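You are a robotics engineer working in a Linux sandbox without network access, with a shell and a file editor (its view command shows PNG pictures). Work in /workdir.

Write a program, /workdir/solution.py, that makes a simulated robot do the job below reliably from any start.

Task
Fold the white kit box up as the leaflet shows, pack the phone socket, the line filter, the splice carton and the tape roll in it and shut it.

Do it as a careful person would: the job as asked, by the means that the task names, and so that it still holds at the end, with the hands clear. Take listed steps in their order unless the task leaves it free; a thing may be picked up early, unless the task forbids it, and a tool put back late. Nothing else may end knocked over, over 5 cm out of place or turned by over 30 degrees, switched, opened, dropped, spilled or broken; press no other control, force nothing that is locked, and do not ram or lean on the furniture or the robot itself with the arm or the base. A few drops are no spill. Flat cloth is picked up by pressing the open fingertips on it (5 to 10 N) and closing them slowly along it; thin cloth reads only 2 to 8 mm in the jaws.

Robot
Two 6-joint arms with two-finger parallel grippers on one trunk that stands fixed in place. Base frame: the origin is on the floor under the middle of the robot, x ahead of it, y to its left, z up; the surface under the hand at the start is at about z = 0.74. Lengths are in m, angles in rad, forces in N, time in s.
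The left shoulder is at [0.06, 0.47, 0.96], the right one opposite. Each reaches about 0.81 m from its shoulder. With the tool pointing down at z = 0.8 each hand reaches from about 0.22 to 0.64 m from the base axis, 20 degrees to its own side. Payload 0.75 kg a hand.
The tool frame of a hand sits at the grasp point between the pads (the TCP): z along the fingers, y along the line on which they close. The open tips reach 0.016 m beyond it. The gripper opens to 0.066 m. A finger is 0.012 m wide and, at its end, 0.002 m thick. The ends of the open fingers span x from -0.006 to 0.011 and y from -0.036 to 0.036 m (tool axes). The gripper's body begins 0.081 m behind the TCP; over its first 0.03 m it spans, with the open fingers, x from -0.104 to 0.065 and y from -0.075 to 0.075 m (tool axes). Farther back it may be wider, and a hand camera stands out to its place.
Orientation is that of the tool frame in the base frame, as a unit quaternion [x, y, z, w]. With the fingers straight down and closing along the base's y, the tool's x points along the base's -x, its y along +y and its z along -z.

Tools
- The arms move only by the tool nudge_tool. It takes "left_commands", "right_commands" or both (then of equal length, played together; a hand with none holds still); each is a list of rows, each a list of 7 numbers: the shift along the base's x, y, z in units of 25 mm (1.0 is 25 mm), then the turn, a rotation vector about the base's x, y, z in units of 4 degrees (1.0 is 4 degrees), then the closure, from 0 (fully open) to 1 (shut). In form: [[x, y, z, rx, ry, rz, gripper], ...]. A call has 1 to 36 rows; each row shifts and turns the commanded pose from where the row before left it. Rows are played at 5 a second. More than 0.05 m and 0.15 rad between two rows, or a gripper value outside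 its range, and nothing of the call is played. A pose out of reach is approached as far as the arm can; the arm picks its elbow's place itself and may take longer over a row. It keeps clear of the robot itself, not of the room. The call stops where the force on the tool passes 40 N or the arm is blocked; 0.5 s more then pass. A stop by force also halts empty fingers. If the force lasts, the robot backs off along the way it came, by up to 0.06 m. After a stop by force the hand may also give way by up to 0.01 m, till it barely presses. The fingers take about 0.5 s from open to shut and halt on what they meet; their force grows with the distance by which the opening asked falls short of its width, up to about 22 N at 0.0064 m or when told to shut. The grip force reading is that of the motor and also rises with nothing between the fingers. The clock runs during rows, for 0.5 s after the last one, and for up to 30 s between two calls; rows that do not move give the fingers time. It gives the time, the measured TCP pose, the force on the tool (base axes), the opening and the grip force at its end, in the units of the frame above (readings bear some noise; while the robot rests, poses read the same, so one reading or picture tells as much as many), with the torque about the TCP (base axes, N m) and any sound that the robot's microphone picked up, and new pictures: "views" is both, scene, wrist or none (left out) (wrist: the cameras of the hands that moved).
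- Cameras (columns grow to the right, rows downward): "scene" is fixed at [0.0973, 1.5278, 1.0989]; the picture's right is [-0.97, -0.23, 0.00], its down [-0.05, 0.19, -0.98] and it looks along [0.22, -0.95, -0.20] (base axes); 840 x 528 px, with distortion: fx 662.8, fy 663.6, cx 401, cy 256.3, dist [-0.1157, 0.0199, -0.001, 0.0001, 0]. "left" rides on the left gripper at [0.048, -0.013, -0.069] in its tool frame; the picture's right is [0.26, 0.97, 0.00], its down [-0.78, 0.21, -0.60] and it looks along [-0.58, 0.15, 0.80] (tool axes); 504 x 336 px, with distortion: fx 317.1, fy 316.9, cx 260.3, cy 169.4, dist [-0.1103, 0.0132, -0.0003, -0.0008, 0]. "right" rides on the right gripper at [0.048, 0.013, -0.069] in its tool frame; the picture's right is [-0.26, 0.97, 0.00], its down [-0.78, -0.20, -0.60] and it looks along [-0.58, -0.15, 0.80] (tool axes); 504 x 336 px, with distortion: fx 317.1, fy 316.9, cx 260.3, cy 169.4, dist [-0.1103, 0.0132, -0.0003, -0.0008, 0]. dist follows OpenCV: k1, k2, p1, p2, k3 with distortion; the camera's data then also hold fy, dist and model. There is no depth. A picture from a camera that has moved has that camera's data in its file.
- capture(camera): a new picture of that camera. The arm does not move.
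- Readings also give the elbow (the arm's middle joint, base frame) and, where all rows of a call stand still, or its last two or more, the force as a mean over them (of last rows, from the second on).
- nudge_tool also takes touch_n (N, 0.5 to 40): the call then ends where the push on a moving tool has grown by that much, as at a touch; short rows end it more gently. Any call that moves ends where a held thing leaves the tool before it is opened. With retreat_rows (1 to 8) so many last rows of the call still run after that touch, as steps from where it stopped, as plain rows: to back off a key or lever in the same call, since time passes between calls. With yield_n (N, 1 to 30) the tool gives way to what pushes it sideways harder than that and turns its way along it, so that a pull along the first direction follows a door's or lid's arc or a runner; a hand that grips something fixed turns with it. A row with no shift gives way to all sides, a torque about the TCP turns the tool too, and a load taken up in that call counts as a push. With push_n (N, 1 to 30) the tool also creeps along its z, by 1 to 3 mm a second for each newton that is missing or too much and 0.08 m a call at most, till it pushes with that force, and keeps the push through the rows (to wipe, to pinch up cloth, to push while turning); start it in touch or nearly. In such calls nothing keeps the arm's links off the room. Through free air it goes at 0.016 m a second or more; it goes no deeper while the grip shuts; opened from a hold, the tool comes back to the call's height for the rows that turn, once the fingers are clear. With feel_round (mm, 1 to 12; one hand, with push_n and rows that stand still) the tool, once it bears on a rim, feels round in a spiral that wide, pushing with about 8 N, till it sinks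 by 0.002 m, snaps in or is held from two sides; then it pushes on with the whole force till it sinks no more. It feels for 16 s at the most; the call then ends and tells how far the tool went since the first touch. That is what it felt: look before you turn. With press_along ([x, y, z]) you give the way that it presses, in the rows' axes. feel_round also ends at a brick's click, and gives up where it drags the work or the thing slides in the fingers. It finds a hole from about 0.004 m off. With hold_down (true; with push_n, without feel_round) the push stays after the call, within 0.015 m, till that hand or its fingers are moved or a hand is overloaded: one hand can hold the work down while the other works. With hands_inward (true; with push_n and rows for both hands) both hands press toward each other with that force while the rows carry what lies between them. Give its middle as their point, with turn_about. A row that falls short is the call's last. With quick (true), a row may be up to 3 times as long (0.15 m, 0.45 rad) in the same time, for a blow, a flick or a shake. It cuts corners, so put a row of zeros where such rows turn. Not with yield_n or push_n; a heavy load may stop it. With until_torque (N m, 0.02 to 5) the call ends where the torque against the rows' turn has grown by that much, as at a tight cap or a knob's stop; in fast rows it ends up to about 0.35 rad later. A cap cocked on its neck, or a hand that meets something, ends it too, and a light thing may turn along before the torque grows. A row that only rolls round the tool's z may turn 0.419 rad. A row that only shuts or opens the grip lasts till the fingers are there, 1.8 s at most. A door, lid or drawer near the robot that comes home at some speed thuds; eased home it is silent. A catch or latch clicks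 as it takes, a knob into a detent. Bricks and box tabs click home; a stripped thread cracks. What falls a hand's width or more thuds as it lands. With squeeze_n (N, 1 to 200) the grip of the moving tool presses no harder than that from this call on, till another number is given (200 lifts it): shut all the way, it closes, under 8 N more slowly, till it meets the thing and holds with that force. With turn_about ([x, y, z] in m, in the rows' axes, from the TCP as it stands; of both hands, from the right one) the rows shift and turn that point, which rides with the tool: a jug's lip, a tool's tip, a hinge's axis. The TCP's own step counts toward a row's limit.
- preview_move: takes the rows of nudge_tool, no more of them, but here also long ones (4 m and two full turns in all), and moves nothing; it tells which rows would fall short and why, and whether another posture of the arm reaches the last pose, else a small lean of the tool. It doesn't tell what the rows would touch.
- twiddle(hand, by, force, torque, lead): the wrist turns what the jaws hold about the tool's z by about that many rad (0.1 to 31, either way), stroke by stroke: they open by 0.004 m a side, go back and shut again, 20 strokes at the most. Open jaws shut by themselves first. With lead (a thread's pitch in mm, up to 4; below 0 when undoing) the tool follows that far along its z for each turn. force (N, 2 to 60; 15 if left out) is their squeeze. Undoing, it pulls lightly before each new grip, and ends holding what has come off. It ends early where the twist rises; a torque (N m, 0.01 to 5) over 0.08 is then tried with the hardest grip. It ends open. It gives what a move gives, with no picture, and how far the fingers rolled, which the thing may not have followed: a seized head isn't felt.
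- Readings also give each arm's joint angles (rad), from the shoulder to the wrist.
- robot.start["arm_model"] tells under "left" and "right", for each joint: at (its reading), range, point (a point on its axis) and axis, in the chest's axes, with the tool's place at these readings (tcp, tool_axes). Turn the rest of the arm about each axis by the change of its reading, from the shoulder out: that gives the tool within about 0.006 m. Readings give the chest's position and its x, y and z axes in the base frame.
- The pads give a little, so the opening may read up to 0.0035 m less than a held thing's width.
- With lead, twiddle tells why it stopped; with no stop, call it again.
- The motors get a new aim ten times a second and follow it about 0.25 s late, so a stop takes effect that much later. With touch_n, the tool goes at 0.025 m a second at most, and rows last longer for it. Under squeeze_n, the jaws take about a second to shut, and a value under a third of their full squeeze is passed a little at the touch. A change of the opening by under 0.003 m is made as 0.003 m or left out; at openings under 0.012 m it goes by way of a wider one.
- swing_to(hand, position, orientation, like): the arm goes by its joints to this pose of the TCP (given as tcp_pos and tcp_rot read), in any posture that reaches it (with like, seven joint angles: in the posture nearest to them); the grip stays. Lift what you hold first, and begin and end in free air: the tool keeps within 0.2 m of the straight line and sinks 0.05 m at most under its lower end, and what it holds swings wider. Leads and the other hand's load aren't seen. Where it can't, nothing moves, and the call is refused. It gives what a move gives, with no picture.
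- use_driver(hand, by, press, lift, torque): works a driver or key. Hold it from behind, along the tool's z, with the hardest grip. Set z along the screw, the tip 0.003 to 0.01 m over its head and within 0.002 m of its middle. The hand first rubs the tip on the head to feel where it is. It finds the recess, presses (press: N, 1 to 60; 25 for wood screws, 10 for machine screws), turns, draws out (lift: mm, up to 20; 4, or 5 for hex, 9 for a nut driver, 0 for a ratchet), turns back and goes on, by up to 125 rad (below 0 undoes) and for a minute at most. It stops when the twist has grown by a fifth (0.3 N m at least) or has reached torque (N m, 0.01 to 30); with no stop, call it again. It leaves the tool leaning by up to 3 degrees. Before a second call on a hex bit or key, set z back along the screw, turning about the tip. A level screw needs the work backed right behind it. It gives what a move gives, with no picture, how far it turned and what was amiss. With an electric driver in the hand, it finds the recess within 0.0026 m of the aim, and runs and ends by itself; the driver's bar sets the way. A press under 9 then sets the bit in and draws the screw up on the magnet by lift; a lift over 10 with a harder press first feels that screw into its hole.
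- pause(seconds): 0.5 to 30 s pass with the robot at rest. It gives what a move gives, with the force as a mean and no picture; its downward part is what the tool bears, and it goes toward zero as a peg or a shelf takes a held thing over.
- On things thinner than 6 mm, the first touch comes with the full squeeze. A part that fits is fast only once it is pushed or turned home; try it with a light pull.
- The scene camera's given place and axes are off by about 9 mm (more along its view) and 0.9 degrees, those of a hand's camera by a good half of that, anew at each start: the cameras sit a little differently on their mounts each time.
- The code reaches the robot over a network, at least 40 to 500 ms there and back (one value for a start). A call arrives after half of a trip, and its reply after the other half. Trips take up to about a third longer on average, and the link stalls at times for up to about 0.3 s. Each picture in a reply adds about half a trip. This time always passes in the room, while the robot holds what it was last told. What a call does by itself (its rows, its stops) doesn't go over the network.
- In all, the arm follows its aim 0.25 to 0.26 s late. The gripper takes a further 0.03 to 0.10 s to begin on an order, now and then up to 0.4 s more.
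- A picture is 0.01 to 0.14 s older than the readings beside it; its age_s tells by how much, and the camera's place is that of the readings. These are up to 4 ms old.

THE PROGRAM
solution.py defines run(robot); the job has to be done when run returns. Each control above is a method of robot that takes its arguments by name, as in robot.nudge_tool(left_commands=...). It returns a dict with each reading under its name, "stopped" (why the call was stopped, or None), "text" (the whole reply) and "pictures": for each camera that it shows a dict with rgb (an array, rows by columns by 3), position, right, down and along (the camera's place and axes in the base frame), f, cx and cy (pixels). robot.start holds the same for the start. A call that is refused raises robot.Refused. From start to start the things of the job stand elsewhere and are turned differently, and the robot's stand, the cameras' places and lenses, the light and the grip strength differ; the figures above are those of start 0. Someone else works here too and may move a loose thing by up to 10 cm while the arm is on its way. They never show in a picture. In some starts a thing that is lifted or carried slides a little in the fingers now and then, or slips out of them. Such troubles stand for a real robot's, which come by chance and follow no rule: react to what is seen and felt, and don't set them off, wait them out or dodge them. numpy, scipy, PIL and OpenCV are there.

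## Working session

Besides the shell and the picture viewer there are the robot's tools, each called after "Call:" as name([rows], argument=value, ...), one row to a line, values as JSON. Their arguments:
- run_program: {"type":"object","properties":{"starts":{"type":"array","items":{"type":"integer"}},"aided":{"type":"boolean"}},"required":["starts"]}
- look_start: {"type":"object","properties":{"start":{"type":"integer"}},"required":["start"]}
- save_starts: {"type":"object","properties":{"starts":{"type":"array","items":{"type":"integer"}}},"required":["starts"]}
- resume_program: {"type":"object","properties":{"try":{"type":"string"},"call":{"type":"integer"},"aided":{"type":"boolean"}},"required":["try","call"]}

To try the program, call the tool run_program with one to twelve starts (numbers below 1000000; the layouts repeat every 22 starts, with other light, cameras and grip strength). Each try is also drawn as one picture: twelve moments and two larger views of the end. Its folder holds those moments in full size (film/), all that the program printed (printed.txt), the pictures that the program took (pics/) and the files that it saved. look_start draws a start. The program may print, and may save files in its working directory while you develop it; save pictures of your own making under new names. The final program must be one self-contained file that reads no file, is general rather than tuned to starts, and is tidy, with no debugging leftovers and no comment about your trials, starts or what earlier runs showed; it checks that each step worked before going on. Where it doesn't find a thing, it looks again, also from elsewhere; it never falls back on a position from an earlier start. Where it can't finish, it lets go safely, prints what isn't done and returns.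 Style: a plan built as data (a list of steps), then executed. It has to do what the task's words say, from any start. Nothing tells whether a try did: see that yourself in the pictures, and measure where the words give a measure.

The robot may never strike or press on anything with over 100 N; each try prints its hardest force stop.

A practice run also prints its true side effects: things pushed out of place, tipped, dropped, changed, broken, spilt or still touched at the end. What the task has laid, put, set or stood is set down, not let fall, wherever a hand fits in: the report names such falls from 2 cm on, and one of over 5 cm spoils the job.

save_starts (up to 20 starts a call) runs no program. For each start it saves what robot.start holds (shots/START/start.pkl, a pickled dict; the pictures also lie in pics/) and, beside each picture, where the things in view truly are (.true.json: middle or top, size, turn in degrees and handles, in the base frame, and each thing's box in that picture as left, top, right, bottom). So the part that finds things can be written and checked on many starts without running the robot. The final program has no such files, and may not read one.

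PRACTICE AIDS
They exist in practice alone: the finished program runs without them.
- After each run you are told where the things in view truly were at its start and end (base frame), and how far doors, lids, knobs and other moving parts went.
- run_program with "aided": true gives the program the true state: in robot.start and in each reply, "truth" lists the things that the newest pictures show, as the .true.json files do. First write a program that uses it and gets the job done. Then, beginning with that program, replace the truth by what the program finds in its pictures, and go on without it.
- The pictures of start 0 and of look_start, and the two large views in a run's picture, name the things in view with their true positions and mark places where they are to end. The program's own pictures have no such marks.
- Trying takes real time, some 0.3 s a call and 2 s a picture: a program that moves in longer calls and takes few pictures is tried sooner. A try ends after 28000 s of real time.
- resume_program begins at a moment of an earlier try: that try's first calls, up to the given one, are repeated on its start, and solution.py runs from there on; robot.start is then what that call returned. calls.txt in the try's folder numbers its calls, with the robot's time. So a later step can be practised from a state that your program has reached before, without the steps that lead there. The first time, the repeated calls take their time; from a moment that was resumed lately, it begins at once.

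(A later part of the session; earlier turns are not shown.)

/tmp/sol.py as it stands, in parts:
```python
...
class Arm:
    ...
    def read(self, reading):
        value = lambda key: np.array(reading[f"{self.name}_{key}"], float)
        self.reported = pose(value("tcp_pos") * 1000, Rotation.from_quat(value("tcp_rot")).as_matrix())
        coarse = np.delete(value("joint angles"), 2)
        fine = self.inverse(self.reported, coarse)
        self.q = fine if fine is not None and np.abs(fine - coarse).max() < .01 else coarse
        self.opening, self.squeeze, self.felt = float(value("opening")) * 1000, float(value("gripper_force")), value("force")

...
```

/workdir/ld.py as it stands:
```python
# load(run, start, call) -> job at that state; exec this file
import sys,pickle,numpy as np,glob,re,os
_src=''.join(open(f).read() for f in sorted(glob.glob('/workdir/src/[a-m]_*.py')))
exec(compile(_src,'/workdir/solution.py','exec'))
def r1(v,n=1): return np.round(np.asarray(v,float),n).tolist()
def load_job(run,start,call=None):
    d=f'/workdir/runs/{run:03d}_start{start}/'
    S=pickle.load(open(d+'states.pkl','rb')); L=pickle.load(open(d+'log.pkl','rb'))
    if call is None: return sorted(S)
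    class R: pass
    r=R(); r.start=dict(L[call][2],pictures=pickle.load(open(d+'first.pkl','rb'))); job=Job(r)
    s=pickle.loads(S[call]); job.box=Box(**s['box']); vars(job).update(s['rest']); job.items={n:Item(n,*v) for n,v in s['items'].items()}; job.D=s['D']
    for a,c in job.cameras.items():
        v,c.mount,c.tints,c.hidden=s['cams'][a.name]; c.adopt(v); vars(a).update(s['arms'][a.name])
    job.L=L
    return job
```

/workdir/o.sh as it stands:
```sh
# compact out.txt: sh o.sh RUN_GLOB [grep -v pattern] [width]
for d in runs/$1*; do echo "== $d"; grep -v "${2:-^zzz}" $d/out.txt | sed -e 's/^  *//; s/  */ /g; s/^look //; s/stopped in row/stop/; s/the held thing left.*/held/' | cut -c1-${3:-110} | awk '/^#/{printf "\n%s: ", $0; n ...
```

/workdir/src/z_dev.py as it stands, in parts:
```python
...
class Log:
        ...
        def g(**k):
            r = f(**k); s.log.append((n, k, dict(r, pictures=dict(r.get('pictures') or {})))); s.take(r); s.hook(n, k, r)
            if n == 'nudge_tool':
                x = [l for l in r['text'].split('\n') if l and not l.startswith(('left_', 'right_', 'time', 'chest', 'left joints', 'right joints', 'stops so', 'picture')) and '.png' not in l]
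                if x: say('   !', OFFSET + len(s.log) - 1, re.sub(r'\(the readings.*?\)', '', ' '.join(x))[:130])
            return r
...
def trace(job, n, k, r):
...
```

```bash
cd /workdir; df -h . /tmp | cat; free -g; du -sh runs; for d in runs/068*; do echo "$d $(ls $d | tr '\n' ' ' | cut -c1-100) | $(tail -n 1 $d/out.txt 2>/dev/null | cut -c1-80) | $(stat -c %y $d/out.txt 2>/dev/null | cut -c12-19)"; done; grep -H "CLING\|TROUBLE\|MISS\|Traceback" runs/068_*/out.txt | cut -c6-140
```

```text
Filesystem      Size  Used Avail Use% Mounted on
/dev/vda        252G   12G   70G  15% /
/dev/vda        252G   12G   70G  15% /
               total        used        free      shared  buff/cache   available
Mem:               3           0           3           0           0           3
Swap:              0           0           0
8.8G	runs
runs/068_start333 first.pkl out.txt pics printed.txt solution.py trace.txt  |   look c445+ 0.78 d2.5 0.6,2.3,0.3 FW27/25 WT7/12 | 00:26:17
runs/068_start334 first.pkl out.txt pics printed.txt solution.py trace.txt  |   look c463 0.83 d2.2 -1.0,1.8,0.1 FW25/25 WT16/14 | 23:54:17
runs/068_start335 calls.txt film film.png first.pkl log.pkl looks.pkl out.txt pics printed.txt solution.py states.pkl  | real 3923 sim 1777.9 | LS91 RS90 LFE90 LBE90 RBE90 WT91 BW88 LID94 LW91 RW97 | 00:32:51
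runs/068_start336 first.pkl out.txt pics printed.txt solution.py trace.txt  | # 17 inner wall creased c443 t1166 | 00:26:22
runs/068_start337 first.pkl out.txt pics printed.txt solution.py trace.txt  |   look c453 0.80 d1.2 -0.2,2.4,-0.3 FW25/25 WT11/10 | 00:26:20
runs/068_start338 first.pkl out.txt pics printed.txt solution.py trace.txt  | # 17 inner wall creased c440 t1165 | 00:26:15
runs/068_start339 first.pkl out.txt pics printed.txt solution.py trace.txt  |   look c396+ 0.71 d1.2 2.0,2.0,-0.2 FW28/25 WT11/14 | 00:26:20
runs/068_start341 first.pkl out.txt pics printed.txt solution.py trace.txt  |   look c487 0.78 d0.9 0.1,-0.5,0.2 FL0/0 | 00:18:40
runs/068_start343 first.pkl out.txt pics printed.txt solution.py trace.txt  | # 14 right front ear in c458 t1238 | 00:26:15
runs/068_start345 calls.txt film film.png first.pkl log.pkl looks.pkl out.txt pics printed.txt solution.py states.pkl  | real 3920 sim 1743.8 | LS90 RS91 LFE90 LBE90 RBE90 WT90 BW88 LID94 LW90 RW97 | 00:33:18
runs/068_start346 calls.txt film film.png first.pkl log.pkl looks.pkl out.txt pics printed.txt solution.py states.pkl  | real 4088 sim 1865.9 | LS91 RS91 LFE90 LBE90 RBE90 WT96 BW88 LID94 LW90 RW94 | 00:35:11
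runs/068_start351 first.pkl out.txt pics printed.txt solution.py trace.txt  | # 19 back ears in c439 t1140 | 23:53:01
068_start333/out.txt:  MISS c97 line f 439,-233
068_start337/out.txt:  MISS c150 phone  424,721
068_start338/out.txt:  MISS c140 line f 471,742
068_start338/out.txt:  MISS c141 line f 471,742
068_start343/out.txt:  MISS c122 tape r 607,-27
068_start346/out.txt:  TROUBLE c465 the phone socket is not held as planned
```

```bash
cd /workdir && (dmesg 2>/dev/null | tail -8 | cut -c1-220); free -m; nproc; ps aux --sort=-rss | head -5 | cut -c1-150; ls -la runs/068_start335/*.pkl; cat runs/068_start334/printed.txt | tail -3; python3 - <<'E'
import resource
import numpy,cv2,scipy.optimize,scipy.spatial.transform
print('base MB',resource.getrusage(resource.RUSAGE_SELF).ru_maxrss/1e3)
E
```

```text
               total        used        free      shared  buff/cache   available
Mem:            3984         302        3736          13         138        3681
Swap:              0           0           0
2
USER       PID %CPU %MEM    VSZ   RSS TTY      STAT START   TIME COMMAND
root         1  0.3  0.3  67300 15096 ?        S<Ll Dec27   4:04 /process_api --firecracker-init --addr 0.0.0.0:2024 --max-ws-buffer-size 32768 --bloc
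agent    16248  0.0  0.1   7112  4220 ?        R    00:45   0:00 ps aux --sort=-rss
agent      447  0.0  0.0   6292  3608 ?        Ss   Dec27   0:01 bash /dev/fd/3
-rw-r--r-- 1 agent agent  2348215 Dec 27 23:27 runs/068_start335/first.pkl
-rw-r--r-- 1 agent agent 66696025 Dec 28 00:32 runs/068_start335/log.pkl
-rw-r--r-- 1 agent agent 31924180 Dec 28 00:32 runs/068_start335/looks.pkl
-rw-r--r-- 1 agent agent 30398223 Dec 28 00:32 runs/068_start335/states.pkl
base MB 91.212
```

```bash
cd /workdir && sh o.sh 068_start341 "^  see\|^  plan" 60 | tail -n 8 | cut -c1-2500; sh o.sh 068_start343 "^  see\|^  plan" 60 | tail -n 14 | cut -c1-900
```

```text
# 5 things found c116 t337: 
# 6 room to fold c121 t355: 
# 7 right side up c121 t355: c135 1.00 d0.8 -0.3,-0.5,0.1 RS3/3 | c147 1.00 d0.7 0.1,-0.5,0.0 RS19/20 | c160 1.00 d0.7 -0.6,-0.1,0.2 RS32/31 | c168 1.00 d0.8 -0.3,-0.2,0.0 | c179 1.00 d0.8 -0.6,-0.4,0.1 RS55/55 | c189 1.00 d0.6 -0.3,0.3,0.0 RS74/74 RFE-1 RBE-1/-1 | c199 0.99 d0.8 -0.4,-0.3,0.1 RS82/81 RFE-8 RBE-8/-8 | 
# 8 left side upright c199 t523: c207 0.97 d0.6 -0.5,-0.3,0.1 | c217 0.98 d0.7 0.5,0.2,0.2 LS81/80 LFE-6/-6 LBE-6/-6 | 
# 9 left wing up c217 t572: c230 0.98 d1.1 -0.5,0.3,0.1 LW0/0 | c231+ 0.99 d0.5 -0.5,0.0,0.1 LW-1/0 | c244 0.97 d1.5 -0.4,-0.6,0.4 LW-1/2 | c245+ 0.98 d0.5 -0.5,-0.5,0.3 LW1/2 | c259 1.00 d1.0 -0.2,0.2,0.1 LW32/32 | c272 1.00 d0.7 -0.9,0.2,0.2 LW59/59 | c282 0.97 d0.7 0.1,-0.6,0.2 LW89/89 | ! 288 stop 22 (left hand): the force on the tool passed its  | c297 0.99 d0.6 0.0,-0.0,0.2 LW99/98 | 
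# 10 right wing up c297 t739: c305 0.98 d0.5 -0.5,-0.2,0.2 | c317 0.99 d0.8 -0.4,0.1,0.2 RW0/0 | c318+ 1.00 d0.6 -0.6,0.2,0.2 RW1/0 | c331 1.00 d0.8 -0.4,-0.1,0.3 RW1/0 | c332+ 0.99 d0.4 -0.3,-0.1,0.3 RW0/0 | c343 0.99 d0.6 -0.3,-0.1,0.1 RW-0/0 | c344+ 0.99 d0.6 -0.3,-0.4,0.1 RW1/0 | c357 0.97 d1.2 -0.5,-0.2,0.1 RW-1/0 | c358+ 0.97 d0.5 -0.8,-0.3,-0.0 RW2/0 | c371 1.00 d10.1 -1.1,0.4,0.0 RW15/0 | c372+ 0.99 d0.8 -0.5,0.1,0.1 RW0/0 | c384 0.98 d1.1 -0.4,0.5,0.1 RW0/0 | c386+ 0.94 d0.5 -0.5,0.4,0.0 RW0/0 | c399 0.99 d0.7 -0.7,-0.3,0.2 RW1/1 | c400+ 0.97 d0.6 -0.5,-0.1,0.2 RW1/1 | c412 0.96 d8.1 -0.5,0.3,-0.0 RW25/0 | c413+ 0.99 d0.5 -0.5,0.2,0.0 RW1/0 | c425 0.99 d0.8 0.3,-0.3,0.3 RW1/1 | c426+ 0.98 d0.6 -0.2,-0.2,0.3 RW1/1 | c439 0.99 d0.9 -0.2,0.1,0.3 RW7/7 | c452 0.98 d1.3 -0.5,-0.0,0.3 RW32/32 | c453+ 0.99 d0.5 -0.6,-0.3,0.3 RW33/32 | c466 0.98 d0.5 -0.4,-0.5,0.2 RW62/62 | c474 0.95 d0.7 -1.0,-0.1,0.0 RW93/93 | 
# 11 flap up c474 t1177: c487 0.78 d0.9 0.1,-0.5,0.2 FL0/0 | 
00:45:43
# 2 left side up c53 t195: c64 1.00 d0.5 0.5,1.0,0.4 LS6/6 | c77 0.96 d0.8 -0.5,1.1,0.2 LS22/23 | c90 1.00 d0.6 0.8,0.4,0.2 LS38/38 | c98 0.99 d0.7 -0.1,-0.2,-0.1 LS69/70 LFE-0/-0 LBE-0/-0 | 
# 3 blank in the middle c98 t302: c106 1.00 d0.6 -0.2,-0.3,0.2 | 
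# 4 right hand calibrated c106 t322: c118 1.00 d0.6 -0.6,-0.3,0.2 | cal 8 [2.0, 2.0, 2.0, 2.0, 2.0, 1.0, 2.0, 3.0] | 
# 5 things found c118 t378: MISS c122 tape r 607,-27 | 
# 6 room to fold c126 t410: 
# 7 right side up c126 t410: c139 1.00 d0.5 -0.0,-0.7,0.1 RS6/7 | c152 1.00 d0.6 -0.0,0.1,0.1 RS21/20 | c164 1.00 d0.9 0.2,-0.1,0.2 RS35/34 | c170 1.00 d0.5 0.1,-0.5,0.2 | c183 1.00 d0.7 0.0,-0.1,0.2 RS58/57 | ! 191 stop 1 (left hand): held | c197 1.00 d0.8 0.0,-0.5,0.3 RS79/79 RFE-2/-2 RBE-2/-2 | 
# 8 left side upright c197 t568: c205 1.00 d0.8 -0.2,-0.4,0.1 | ! 213 stop 17 (left hand): held | c222 0.99 d4.3 0.4,0.5,0.1 LS82/81 LFE7/-6 LBE-8/-7 | c223+ 0.99 d0.5 0.2,-0.0,0.0 LS82/81 LFE-6/-6 LBE-6/-7 | 
# 9 left wing up c223 t633: c234 1.00 d1.3 0.3,0.2,0.3 LW-0/0 | c235+ 0.99 d0.6 0.2,0.1,0.3 LW0/0 | c246 1.00 d1.0 0.8,0.1,0.4 LW1/0 | c247+ 0.99 d0.5 0.6,0.1,0.3 LW0/0 | c260 1.00 d1.4 0.9,0.2,0.1 LW8/0 | c261+ 1.00 d0.6 0.7,0.3,0.1 LW0/0 | c274 0.99 d1.2 0.4,0.4,0.1 LW2/0 | c275+ 0.99 d0.5 -0.0,0.2,0.0 LW-1/0 | c283 1.00 d0.8 0.0,0.4,0.1 | c295 1.00 d0.9 0.1,0.2,0.1 LW28/28 | c308 1.00 d0.7 0.0,0.5,0.2 LW58/58 | c318 1.00 d1.1 -1.1,0.3,-0.1 LW89/89 | c319+ 1.00 d0.5 -0.9,0.2,-0.1 LW89/89 | c327 0.99 d0.7 -0.3,0.1,0.2 LW105/97 | 
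# 10 right wing up c327 t890: c340 0.85 d0.7 0.2,0.0,-0.0 RW6/7 | c341+ 0.88 d0.6 0.1,-0.1,0.1 RW5/7 | c354 0.83 d13.6 -0.4,0.0,0.1 RW-17/24 | c355+ 0.94 d0.5 -0.4,-0.1,0.1 RW25/24 | c366 0.86 d12.8 0.1,0.4,0.1 RW36/36 | c367+ 0.87 d0.5 -0.0,0.3,0.1 RW36/36 | c378 0.84 d0.6 -0.0,0.3,0.1 RW64/64 | c379+ 0.81 d0.6 -0.1,0.1,0.0 RW64/64 | c380++ 0.85 d0.4 -0.2,0.0,0.0 RW64/64 | c388 0.87 d0.6 0.7,0.0,0.2 RW94/94 | 
# 11 flap up c388 t1058: c400 0.88 d1.5 -0.4,-0.3,-0.1 FL6/4 | c401+ 0.87 d0.5 -0.5,-0.3,-0.1 FL4/4 | c414 0.89 d0.9 0.0,0.1,0.0 FL30 | c426 0.91 d1.0 -0.4,-0.6,-0.1 FL62/60 | c436 0.94 d1.0 1.0,-0.5,0.3 FL69/68 | 
# 12 inner wall's edge raised c436 t1174: c450 0.99 d0.8 1.0,-0.1,0.0 WT8/9 | 
# 13 box in both hands' reach c450 t1204: c458 0.93 d0.5 0.1,0.1,0.1 | 
# 14 right front ear in c458 t1238: 
00:45:43
```

```bash
cd /workdir && python3 - <<'E'
import re
for run,a,b,p in (('068_start341',305,440,'RW'),('068_start343',223,296,'LW'),('066_start235',255,326,'FL')):
    print(run)
    for l in open(f'runs/{run}/trace.txt'):
        w=l.split(); c=int(w[0][1:])
        if a<c<b and (w[2].startswith('lift') or w[2].startswith('seat') and '/' in l and re.search(r'F(1[5-9]|2\d)',l) and w[4].split(']')[0].split(',')[2] in('-2','-1','0','1','2')):
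            x,y=l.split('|'); m=re.search(p+r'-?\d+',y)
            print(('\n' if w[2].startswith('seat') else '')+w[0],*x.split()[4:],y.split()[0] if w[2].startswith('seat') else '',m[0] if m else '',end=' | ')
    print()
E
```

```text
068_start341

c309 l[104,260,0]e[1,0,-1] w66.0/66 g1 F25 -0.5,-0.3,0.2  | c310 l[102,260,0]e[1,0,-1] w61.8/56 g6 F26   | c311 l[87,260,18]e[-2,0,-5] w46.4/48 g0 F17   | 
c323 l[103,260,0]e[0,1,-1] w64.9/66 g0 F25 -0.6,0.2,0.0  | c324 l[103,260,0]e[2,0,-1] w63.3/56 g3 F23   | c325 l[95,260,11]e[-4,0,-3] w52.9/53 g0 F17   | 
c335 l[103,260,0]e[0,1,-1] w66.0/66 g1 F23 -0.3,-0.1,0.3  | c336 l[101,260,0]e[0,1,-1] w62.6/56 g3 F23   | c337 l[87,260,19]e[-1,1,-4] w49.1/48 g0 F19   | 
c349 l[101,250,0]e[-2,-1,-1] w66.0/66 g0 F21 -0.3,-0.4,0.1  | c350 l[101,250,0]e[-1,-1,-1] w65.0/56 g4 F19   | c351 l[93,250,12]e[-4,-1,-3] w55.0/55 g0 F14   | 
c363 l[104,260,0]e[1,0,-1] w66.0/66 g0 F24 -0.8,-0.3,-0.0  | c364 l[103,260,0]e[1,0,-1] w62.3/56 g3 F28   | c365 l[89,260,19]e[0,0,-4] w48.1/47 g0 F20   | 
c376 l[105,259,1]e[3,-1,-1] w66.0/66 g0 F22 -0.5,0.1,0.1  | c377 l[102,259,0]e[1,-1,-1] w60.4/56 g5 F22   | c378 l[95,259,11]e[-4,-1,-3] w50.3/51 g0 F14   | 
c391 l[102,260,0]e[0,0,-1] w66.0/66 g0 F23 -0.5,0.4,0.0  | c392 l[101,260,0]e[0,0,-1] w63.3/56 g4 F24   | c393 l[85,260,18]e[-3,0,-5] w46.2/48 g0 F14   | 
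c404 l[104,260,0]e[1,1,-1] w65.6/66 g0 F22 0.5,0.3,0.2  | c405 l[102,260,1]e[1,1,-1] w62.1/56 g5 F21   | c406 l[94,260,12]e[-4,0,-3] w52.2/52 g0 F14   | 
c417 l[104,260,0]e[1,1,-1] w66.0/66 g0 F23 -0.5,0.2,0.0  | c418 l[102,260,0]e[1,0,-1] w62.6/56 g4 F25   | c419 l[87,260,18]e[-1,0,-5] w45.0/48 g0 F21   | 
c431 l[102,259,0]e[-1,0,-1] w66.0/66 g0 F21 -0.2,-0.2,0.3  | c432 l[101,259,0]e[0,0,-1] w63.8/56 g6 F22   | c433 l[93,259,12]e[-3,0,-3] w54.0/54 g0 F13  RW7 | 
068_start343

c226 l[-104,256,-1]e[-1,1,-1] w65.3/66 g0 F19 0.2,-0.0,0.0  | c227 l[-103,256,-1]e[-1,1,-1] w60.3/56 g5 F21   | c228 l[-95,255,9]e[4,0,-4] w49.8/51 g0 F16   | 
c238 l[-104,256,-1]e[-1,1,-1] w65.5/66 g0 F19 0.2,0.1,0.3  | c239 l[-102,256,-1]e[-1,1,-1] w60.3/56 g7 F19   | c240 l[-89,256,16]e[2,1,-5] w45.1/47 g0 F14   | 
c252 l[-104,256,-1]e[-1,1,-1] w65.7/66 g0 F18 0.8,0.1,0.4  | c253 l[-101,256,-1]e[0,1,-1] w60.9/56 g5 F20   | c254 l[-95,256,9]e[3,1,-4] w51.4/51 g0 F20   | 
c266 l[-103,255,-1]e[-1,0,-1] w65.9/66 g0 F19 0.7,0.3,0.1  | c267 l[-102,255,-1]e[-1,0,-1] w60.9/56 g7 F20   | c268 l[-88,254,17]e[2,-1,-5] w46.2/47 g0 F16   | 
c287 l[-103,256,-1]e[0,1,-1] w64.5/66 g0 F20 0.2,0.4,0.2  | c288 l[-102,256,-1]e[-1,1,-1] w61.5/56 g6 F20   | c289 l[-90,255,20]e[1,0,-2] w53.1/47 g4 F21  LW63 | 
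066_start235

c260 l[-1,344,-1]e[-1,1,-1] w64.7/66 g0 F19 -1.0,0.7,-0.1  | c261 l[-1,345,-1]e[-1,3,-1] w63.2/56 g4 F19   | c262 l[-1,338,10]e[-1,-3,-3] w54.2/53 g0 F16   | 
c274 l[1,345,-1]e[1,2,-1] w65.8/66 g0 F23 -0.9,0.4,-0.1  | c275 l[1,346,-1]e[1,4,-1] w65.0/56 g6 F25   | c276 l[1,331,17]e[1,-2,-5] w47.6/49 g0 F14   | 
c288 l[0,345,-1]e[0,1,-1] w65.8/66 g0 F20 -1.0,0.6,-0.0  | c289 l[0,345,-1]e[0,3,-1] w64.7/56 g5 F22   | c290 l[1,338,10]e[1,-3,-3] w55.4/55 g0 F19   | 
c302 l[0,344,-1]e[0,1,-1] w65.3/66 g0 F24 -0.8,0.9,-0.0  | c303 l[0,343,-1]e[0,1,-1] w60.9/56 g4 F25   | c304 l[1,329,17]e[1,-2,-5] w45.8/47 g0 F16   | 
c316 l[2,345,-1]e[2,1,-1] w65.5/66 g0 F17 -1.4,1.0,-0.2  | c317 l[1,343,-1]e[1,1,-1] w60.9/56 g6 F19   | c318 l[2,339,11]e[2,-1,-2] w58.0/51 g7 F23  FL34 | c319 l[2,331,19]e[2,0,-2] w51.9/45 g5 F21  FL62 | 
```

```bash
cd /workdir && cat an53.py | head -40
```

```text
exec(open('ld.py').read())
for d in sorted(glob.glob(f'runs/{sys.argv[1]}_start*')):
    L=pickle.load(open(d+'/log.pkl','rb')); T={int(l.split()[0][1:]):l for l in open(d+'/trace.txt')}
    cs=[c for c,l in T.items() if ' roll_inner_wall:' in l or ' click_tabs:' in l]
    if cs: print(d[-3:],' '.join(('|' if 'click' in T[c] and 'click' not in T[c-1] else '')+f"{norm(L[c][2]['left_force']):.0f}" for c in cs[:48]))
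job=load_job(64,112,load_job(64,112)[-1]); L=job.L
for c,h in ((378,'right'),(422,'right'),(146,'left'),(120,'left'),(600,'left')):
    a=job.rig.arms[h]; a.read(L[c][2]); print(c,r1(carry(a.forward(a.q-a.sag(a.q)),TIP)-carry(a.forward(a.q),TIP)))
L=pickle.load(open('runs/064_start131/log.pkl','rb'))
for c in range(366,373): print(c,L[c][2]['left_force'],r1(np.array(L[c][2]['left_tcp_pos'])*1000),L[c][2]['right_force'],r1(np.array(L[c][2]['right_tcp_pos'])*1000))
```

```bash
cd /workdir && cat > an61.py <<'E'
import re,glob,sys,numpy as np
from collections import defaultdict
N={'left side':'LS','right side':'RS','left wing':'LW','right wing':'RW','flap up':'FL',"inner wall's":'IW'}
rows=[]; runs=defaultdict(list)
for d in sorted(sum([glob.glob(f'runs/{r}_start*') for r in sys.argv[1:]],[])):
    steps=[(int(m[2]),m[1]) for m in re.finditer(r'# \d+ (.*?) c(\d+)',open(d+'/out.txt').read())]
    T=[l for l in open(d+'/trace.txt') if '|' in l]
    for i,l in enumerate(T[:-4]):
        w=l.split()
        if w[2].startswith('lift:') and T[i-1].split()[2].startswith('seat'):
            c=int(w[0][1:]); name=[n for k,n in steps if k<=c][-1]; p=[v for k,v in N.items() if k in name]
            if not p or p[0]=='IW': continue
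            p=p[0]; ang=lambda l:int((re.search(' '+p+r'(-?\d+)',l.split('|')[1]) or [0,0])[1])
            if ang(T[i-1])>3: continue
            m=re.search(r'l\[(.*?)\]e\[(.*?)\] w([\d.]+)/(\d+) g(\d+) F(\d+)',l); m0=re.search(r'w([\d.]+)/',T[i-1]); m1=re.search(r'l\[(.*?)\]e\[(.*?)\] w([\d.]+)/(\d+) g(\d+)',T[i+1])
            j=next(k for k in range(i,len(T)) if T[k].split()[2].startswith('release')); rest=max(ang(T[k]) for k in range(j,min(j+3,len(T))))
            halts=int(m1[1].split(',')[2])<15
            rows.append((p,halts,int(m[5]),float(m[3]),float(m0[1])-float(m[3]),int(m[6]),ang(T[i-1]),rest)); runs[d[5:],p].append(rest)
def show(name,key):
    G=defaultdict(list)
    for r in rows: G[key(r)].append(r[-1])
    print(name,' '.join(f'{k}:n{len(v)} {np.mean(np.array(v)>3):.2f}/{np.mean(np.array(v)>18):.2f}' for k,v in sorted(G.items())))
show('panel',lambda r:r[0]); show('halts',lambda r:r[1]); show('g',lambda r:r[2]); show('w',lambda r:round(r[3])); show('closed',lambda r:round(r[4])); show('F',lambda r:r[5]//3*3)
print('tries',np.bincount([len(v) for v in runs.values()]))
print([(k,len(v)) for k,v in runs.items() if len(v)>3])
E
python3 an61.py 062 064 066 068
```

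```text
panel FL:n58 0.71/0.48 LS:n51 0.90/0.43 LW:n62 0.71/0.63 RS:n51 0.88/0.22 RW:n62 0.69/0.16
halts False:n64 0.61/0.38 True:n220 0.82/0.39
g 2:n1 0.00/0.00 3:n29 0.59/0.28 4:n67 0.78/0.37 5:n35 0.60/0.26 6:n65 0.82/0.37 7:n84 0.87/0.50 8:n1 1.00/1.00 10:n1 1.00/0.00 13:n1 1.00/1.00
w 55:n1 0.00/0.00 58:n3 1.00/0.00 59:n6 0.83/0.50 60:n41 0.78/0.46 61:n61 0.80/0.31 62:n91 0.84/0.47 63:n48 0.75/0.40 64:n24 0.67/0.25 65:n9 0.22/0.11
closed 1:n21 0.57/0.14 2:n63 0.73/0.35 3:n75 0.84/0.47 4:n67 0.81/0.42 5:n42 0.79/0.40 6:n12 0.75/0.42 7:n2 0.50/0.00 8:n1 1.00/0.00 9:n1 0.00/0.00
F 6:n1 1.00/1.00 9:n3 0.67/0.33 12:n18 0.72/0.61 15:n29 0.93/0.66 18:n104 0.85/0.42 21:n105 0.73/0.27 24:n20 0.55/0.30 27:n1 0.00/0.00 30:n3 0.00/0.00
tries [  0 184  21   9   1   2   0   1   0   0   1]
[(('064_start116', 'FL'), 7), (('066_start235', 'FL'), 5), (('066_start238', 'RW'), 4), (('068_start341', 'RW'), 10), (('068_start343', 'LW'), 5)]
```

```bash
cd /workdir; ls; wc -l src/*; cat m.sh; free -m; ps aux --sort=-rss | head -5
```

```text
__pycache__
an1.py
an10.py
an11.py
an12.py
an13.py
an14.py
an15.py
an16.py
an2.py
an20.py
an21.py
an22.py
an23.py
an24.py
an25.py
an26.py
an27.py
an28.py
an29.py
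an3.py
an30.py
an31.py
an32.py
an33.py
an4.py
an40.py
an41.py
an42.py
an43.py
an44.py
an45.py
an46.py
an47.py
an48.py
an49.py
an5.py
an50.py
an51.py
an52.py
an53.py
an54.py
an6.py
an60.py
an61.py
an7.py
an8.py
an9.py
b.sh
cal.py
dev
ds.py
fake.py
fall.sh
fit1.pkl
fit_005_start14.pkl
fit_005_start20.pkl
fo.sh
geo.py
last.sh
last2.sh
lay.py
ld.py
lk.py
m.sh
mont.py
o.sh
old
pics
replay.py
rl.sh
rp.py
runs
shots
solution.py
src
start0
sub.py
t1.py
t2.py
t20.py
t21.py
t22.py
t3.py
tr.py
tricks.txt
tt.sh
v
vis0.py
vis1.py
   381 src/a_motion.py
   651 src/b_vision.py
   235 src/c_setup.py
   225 src/d_strokes.py
   288 src/e_fold.py
   248 src/f_pack.py
    57 src/g_plan.py
     3 src/x1.py
     6 src/x10.py
    23 src/x11.py
    33 src/x12.py
    25 src/x13.py
    11 src/x2.py
    17 src/x3.py
    48 src/x4.py
    62 src/x5.py
    12 src/x6.py
    81 src/x7.py
    77 src/x8.py
    11 src/x9.py
   140 src/z_dev.py
  2634 total
cd /workdir; cat src/[a-m]_*.py src/z_dev.py "$@" > solution.py; python3 -m py_compile solution.py
               total        used        free      shared  buff/cache   available
Mem:            3984         355        3552          13         317        3629
Swap:              0           0           0
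USER       PID %CPU %MEM    VSZ   RSS TTY      STAT START   TIME COMMAND
root         1  0.3  0.3  67300 15112 ?        S<Ll Dec27   4:04 /process_api --firecracker-init --addr 0.0.0.0:2024 --max-ws-buffer-size 32768 --block-local-connections --log-vsock-port 5002 --control-vsock-port 5001 --listen-vsock-port 2024 --tcp-readiness-only --auth-required
agent    16358  0.0  0.1   7112  4220 ?        R    00:46   0:00 ps aux --sort=-rss
agent      447  0.0  0.0   6292  3608 ?        Ss   Dec27   0:01 bash /dev/fd/3
```

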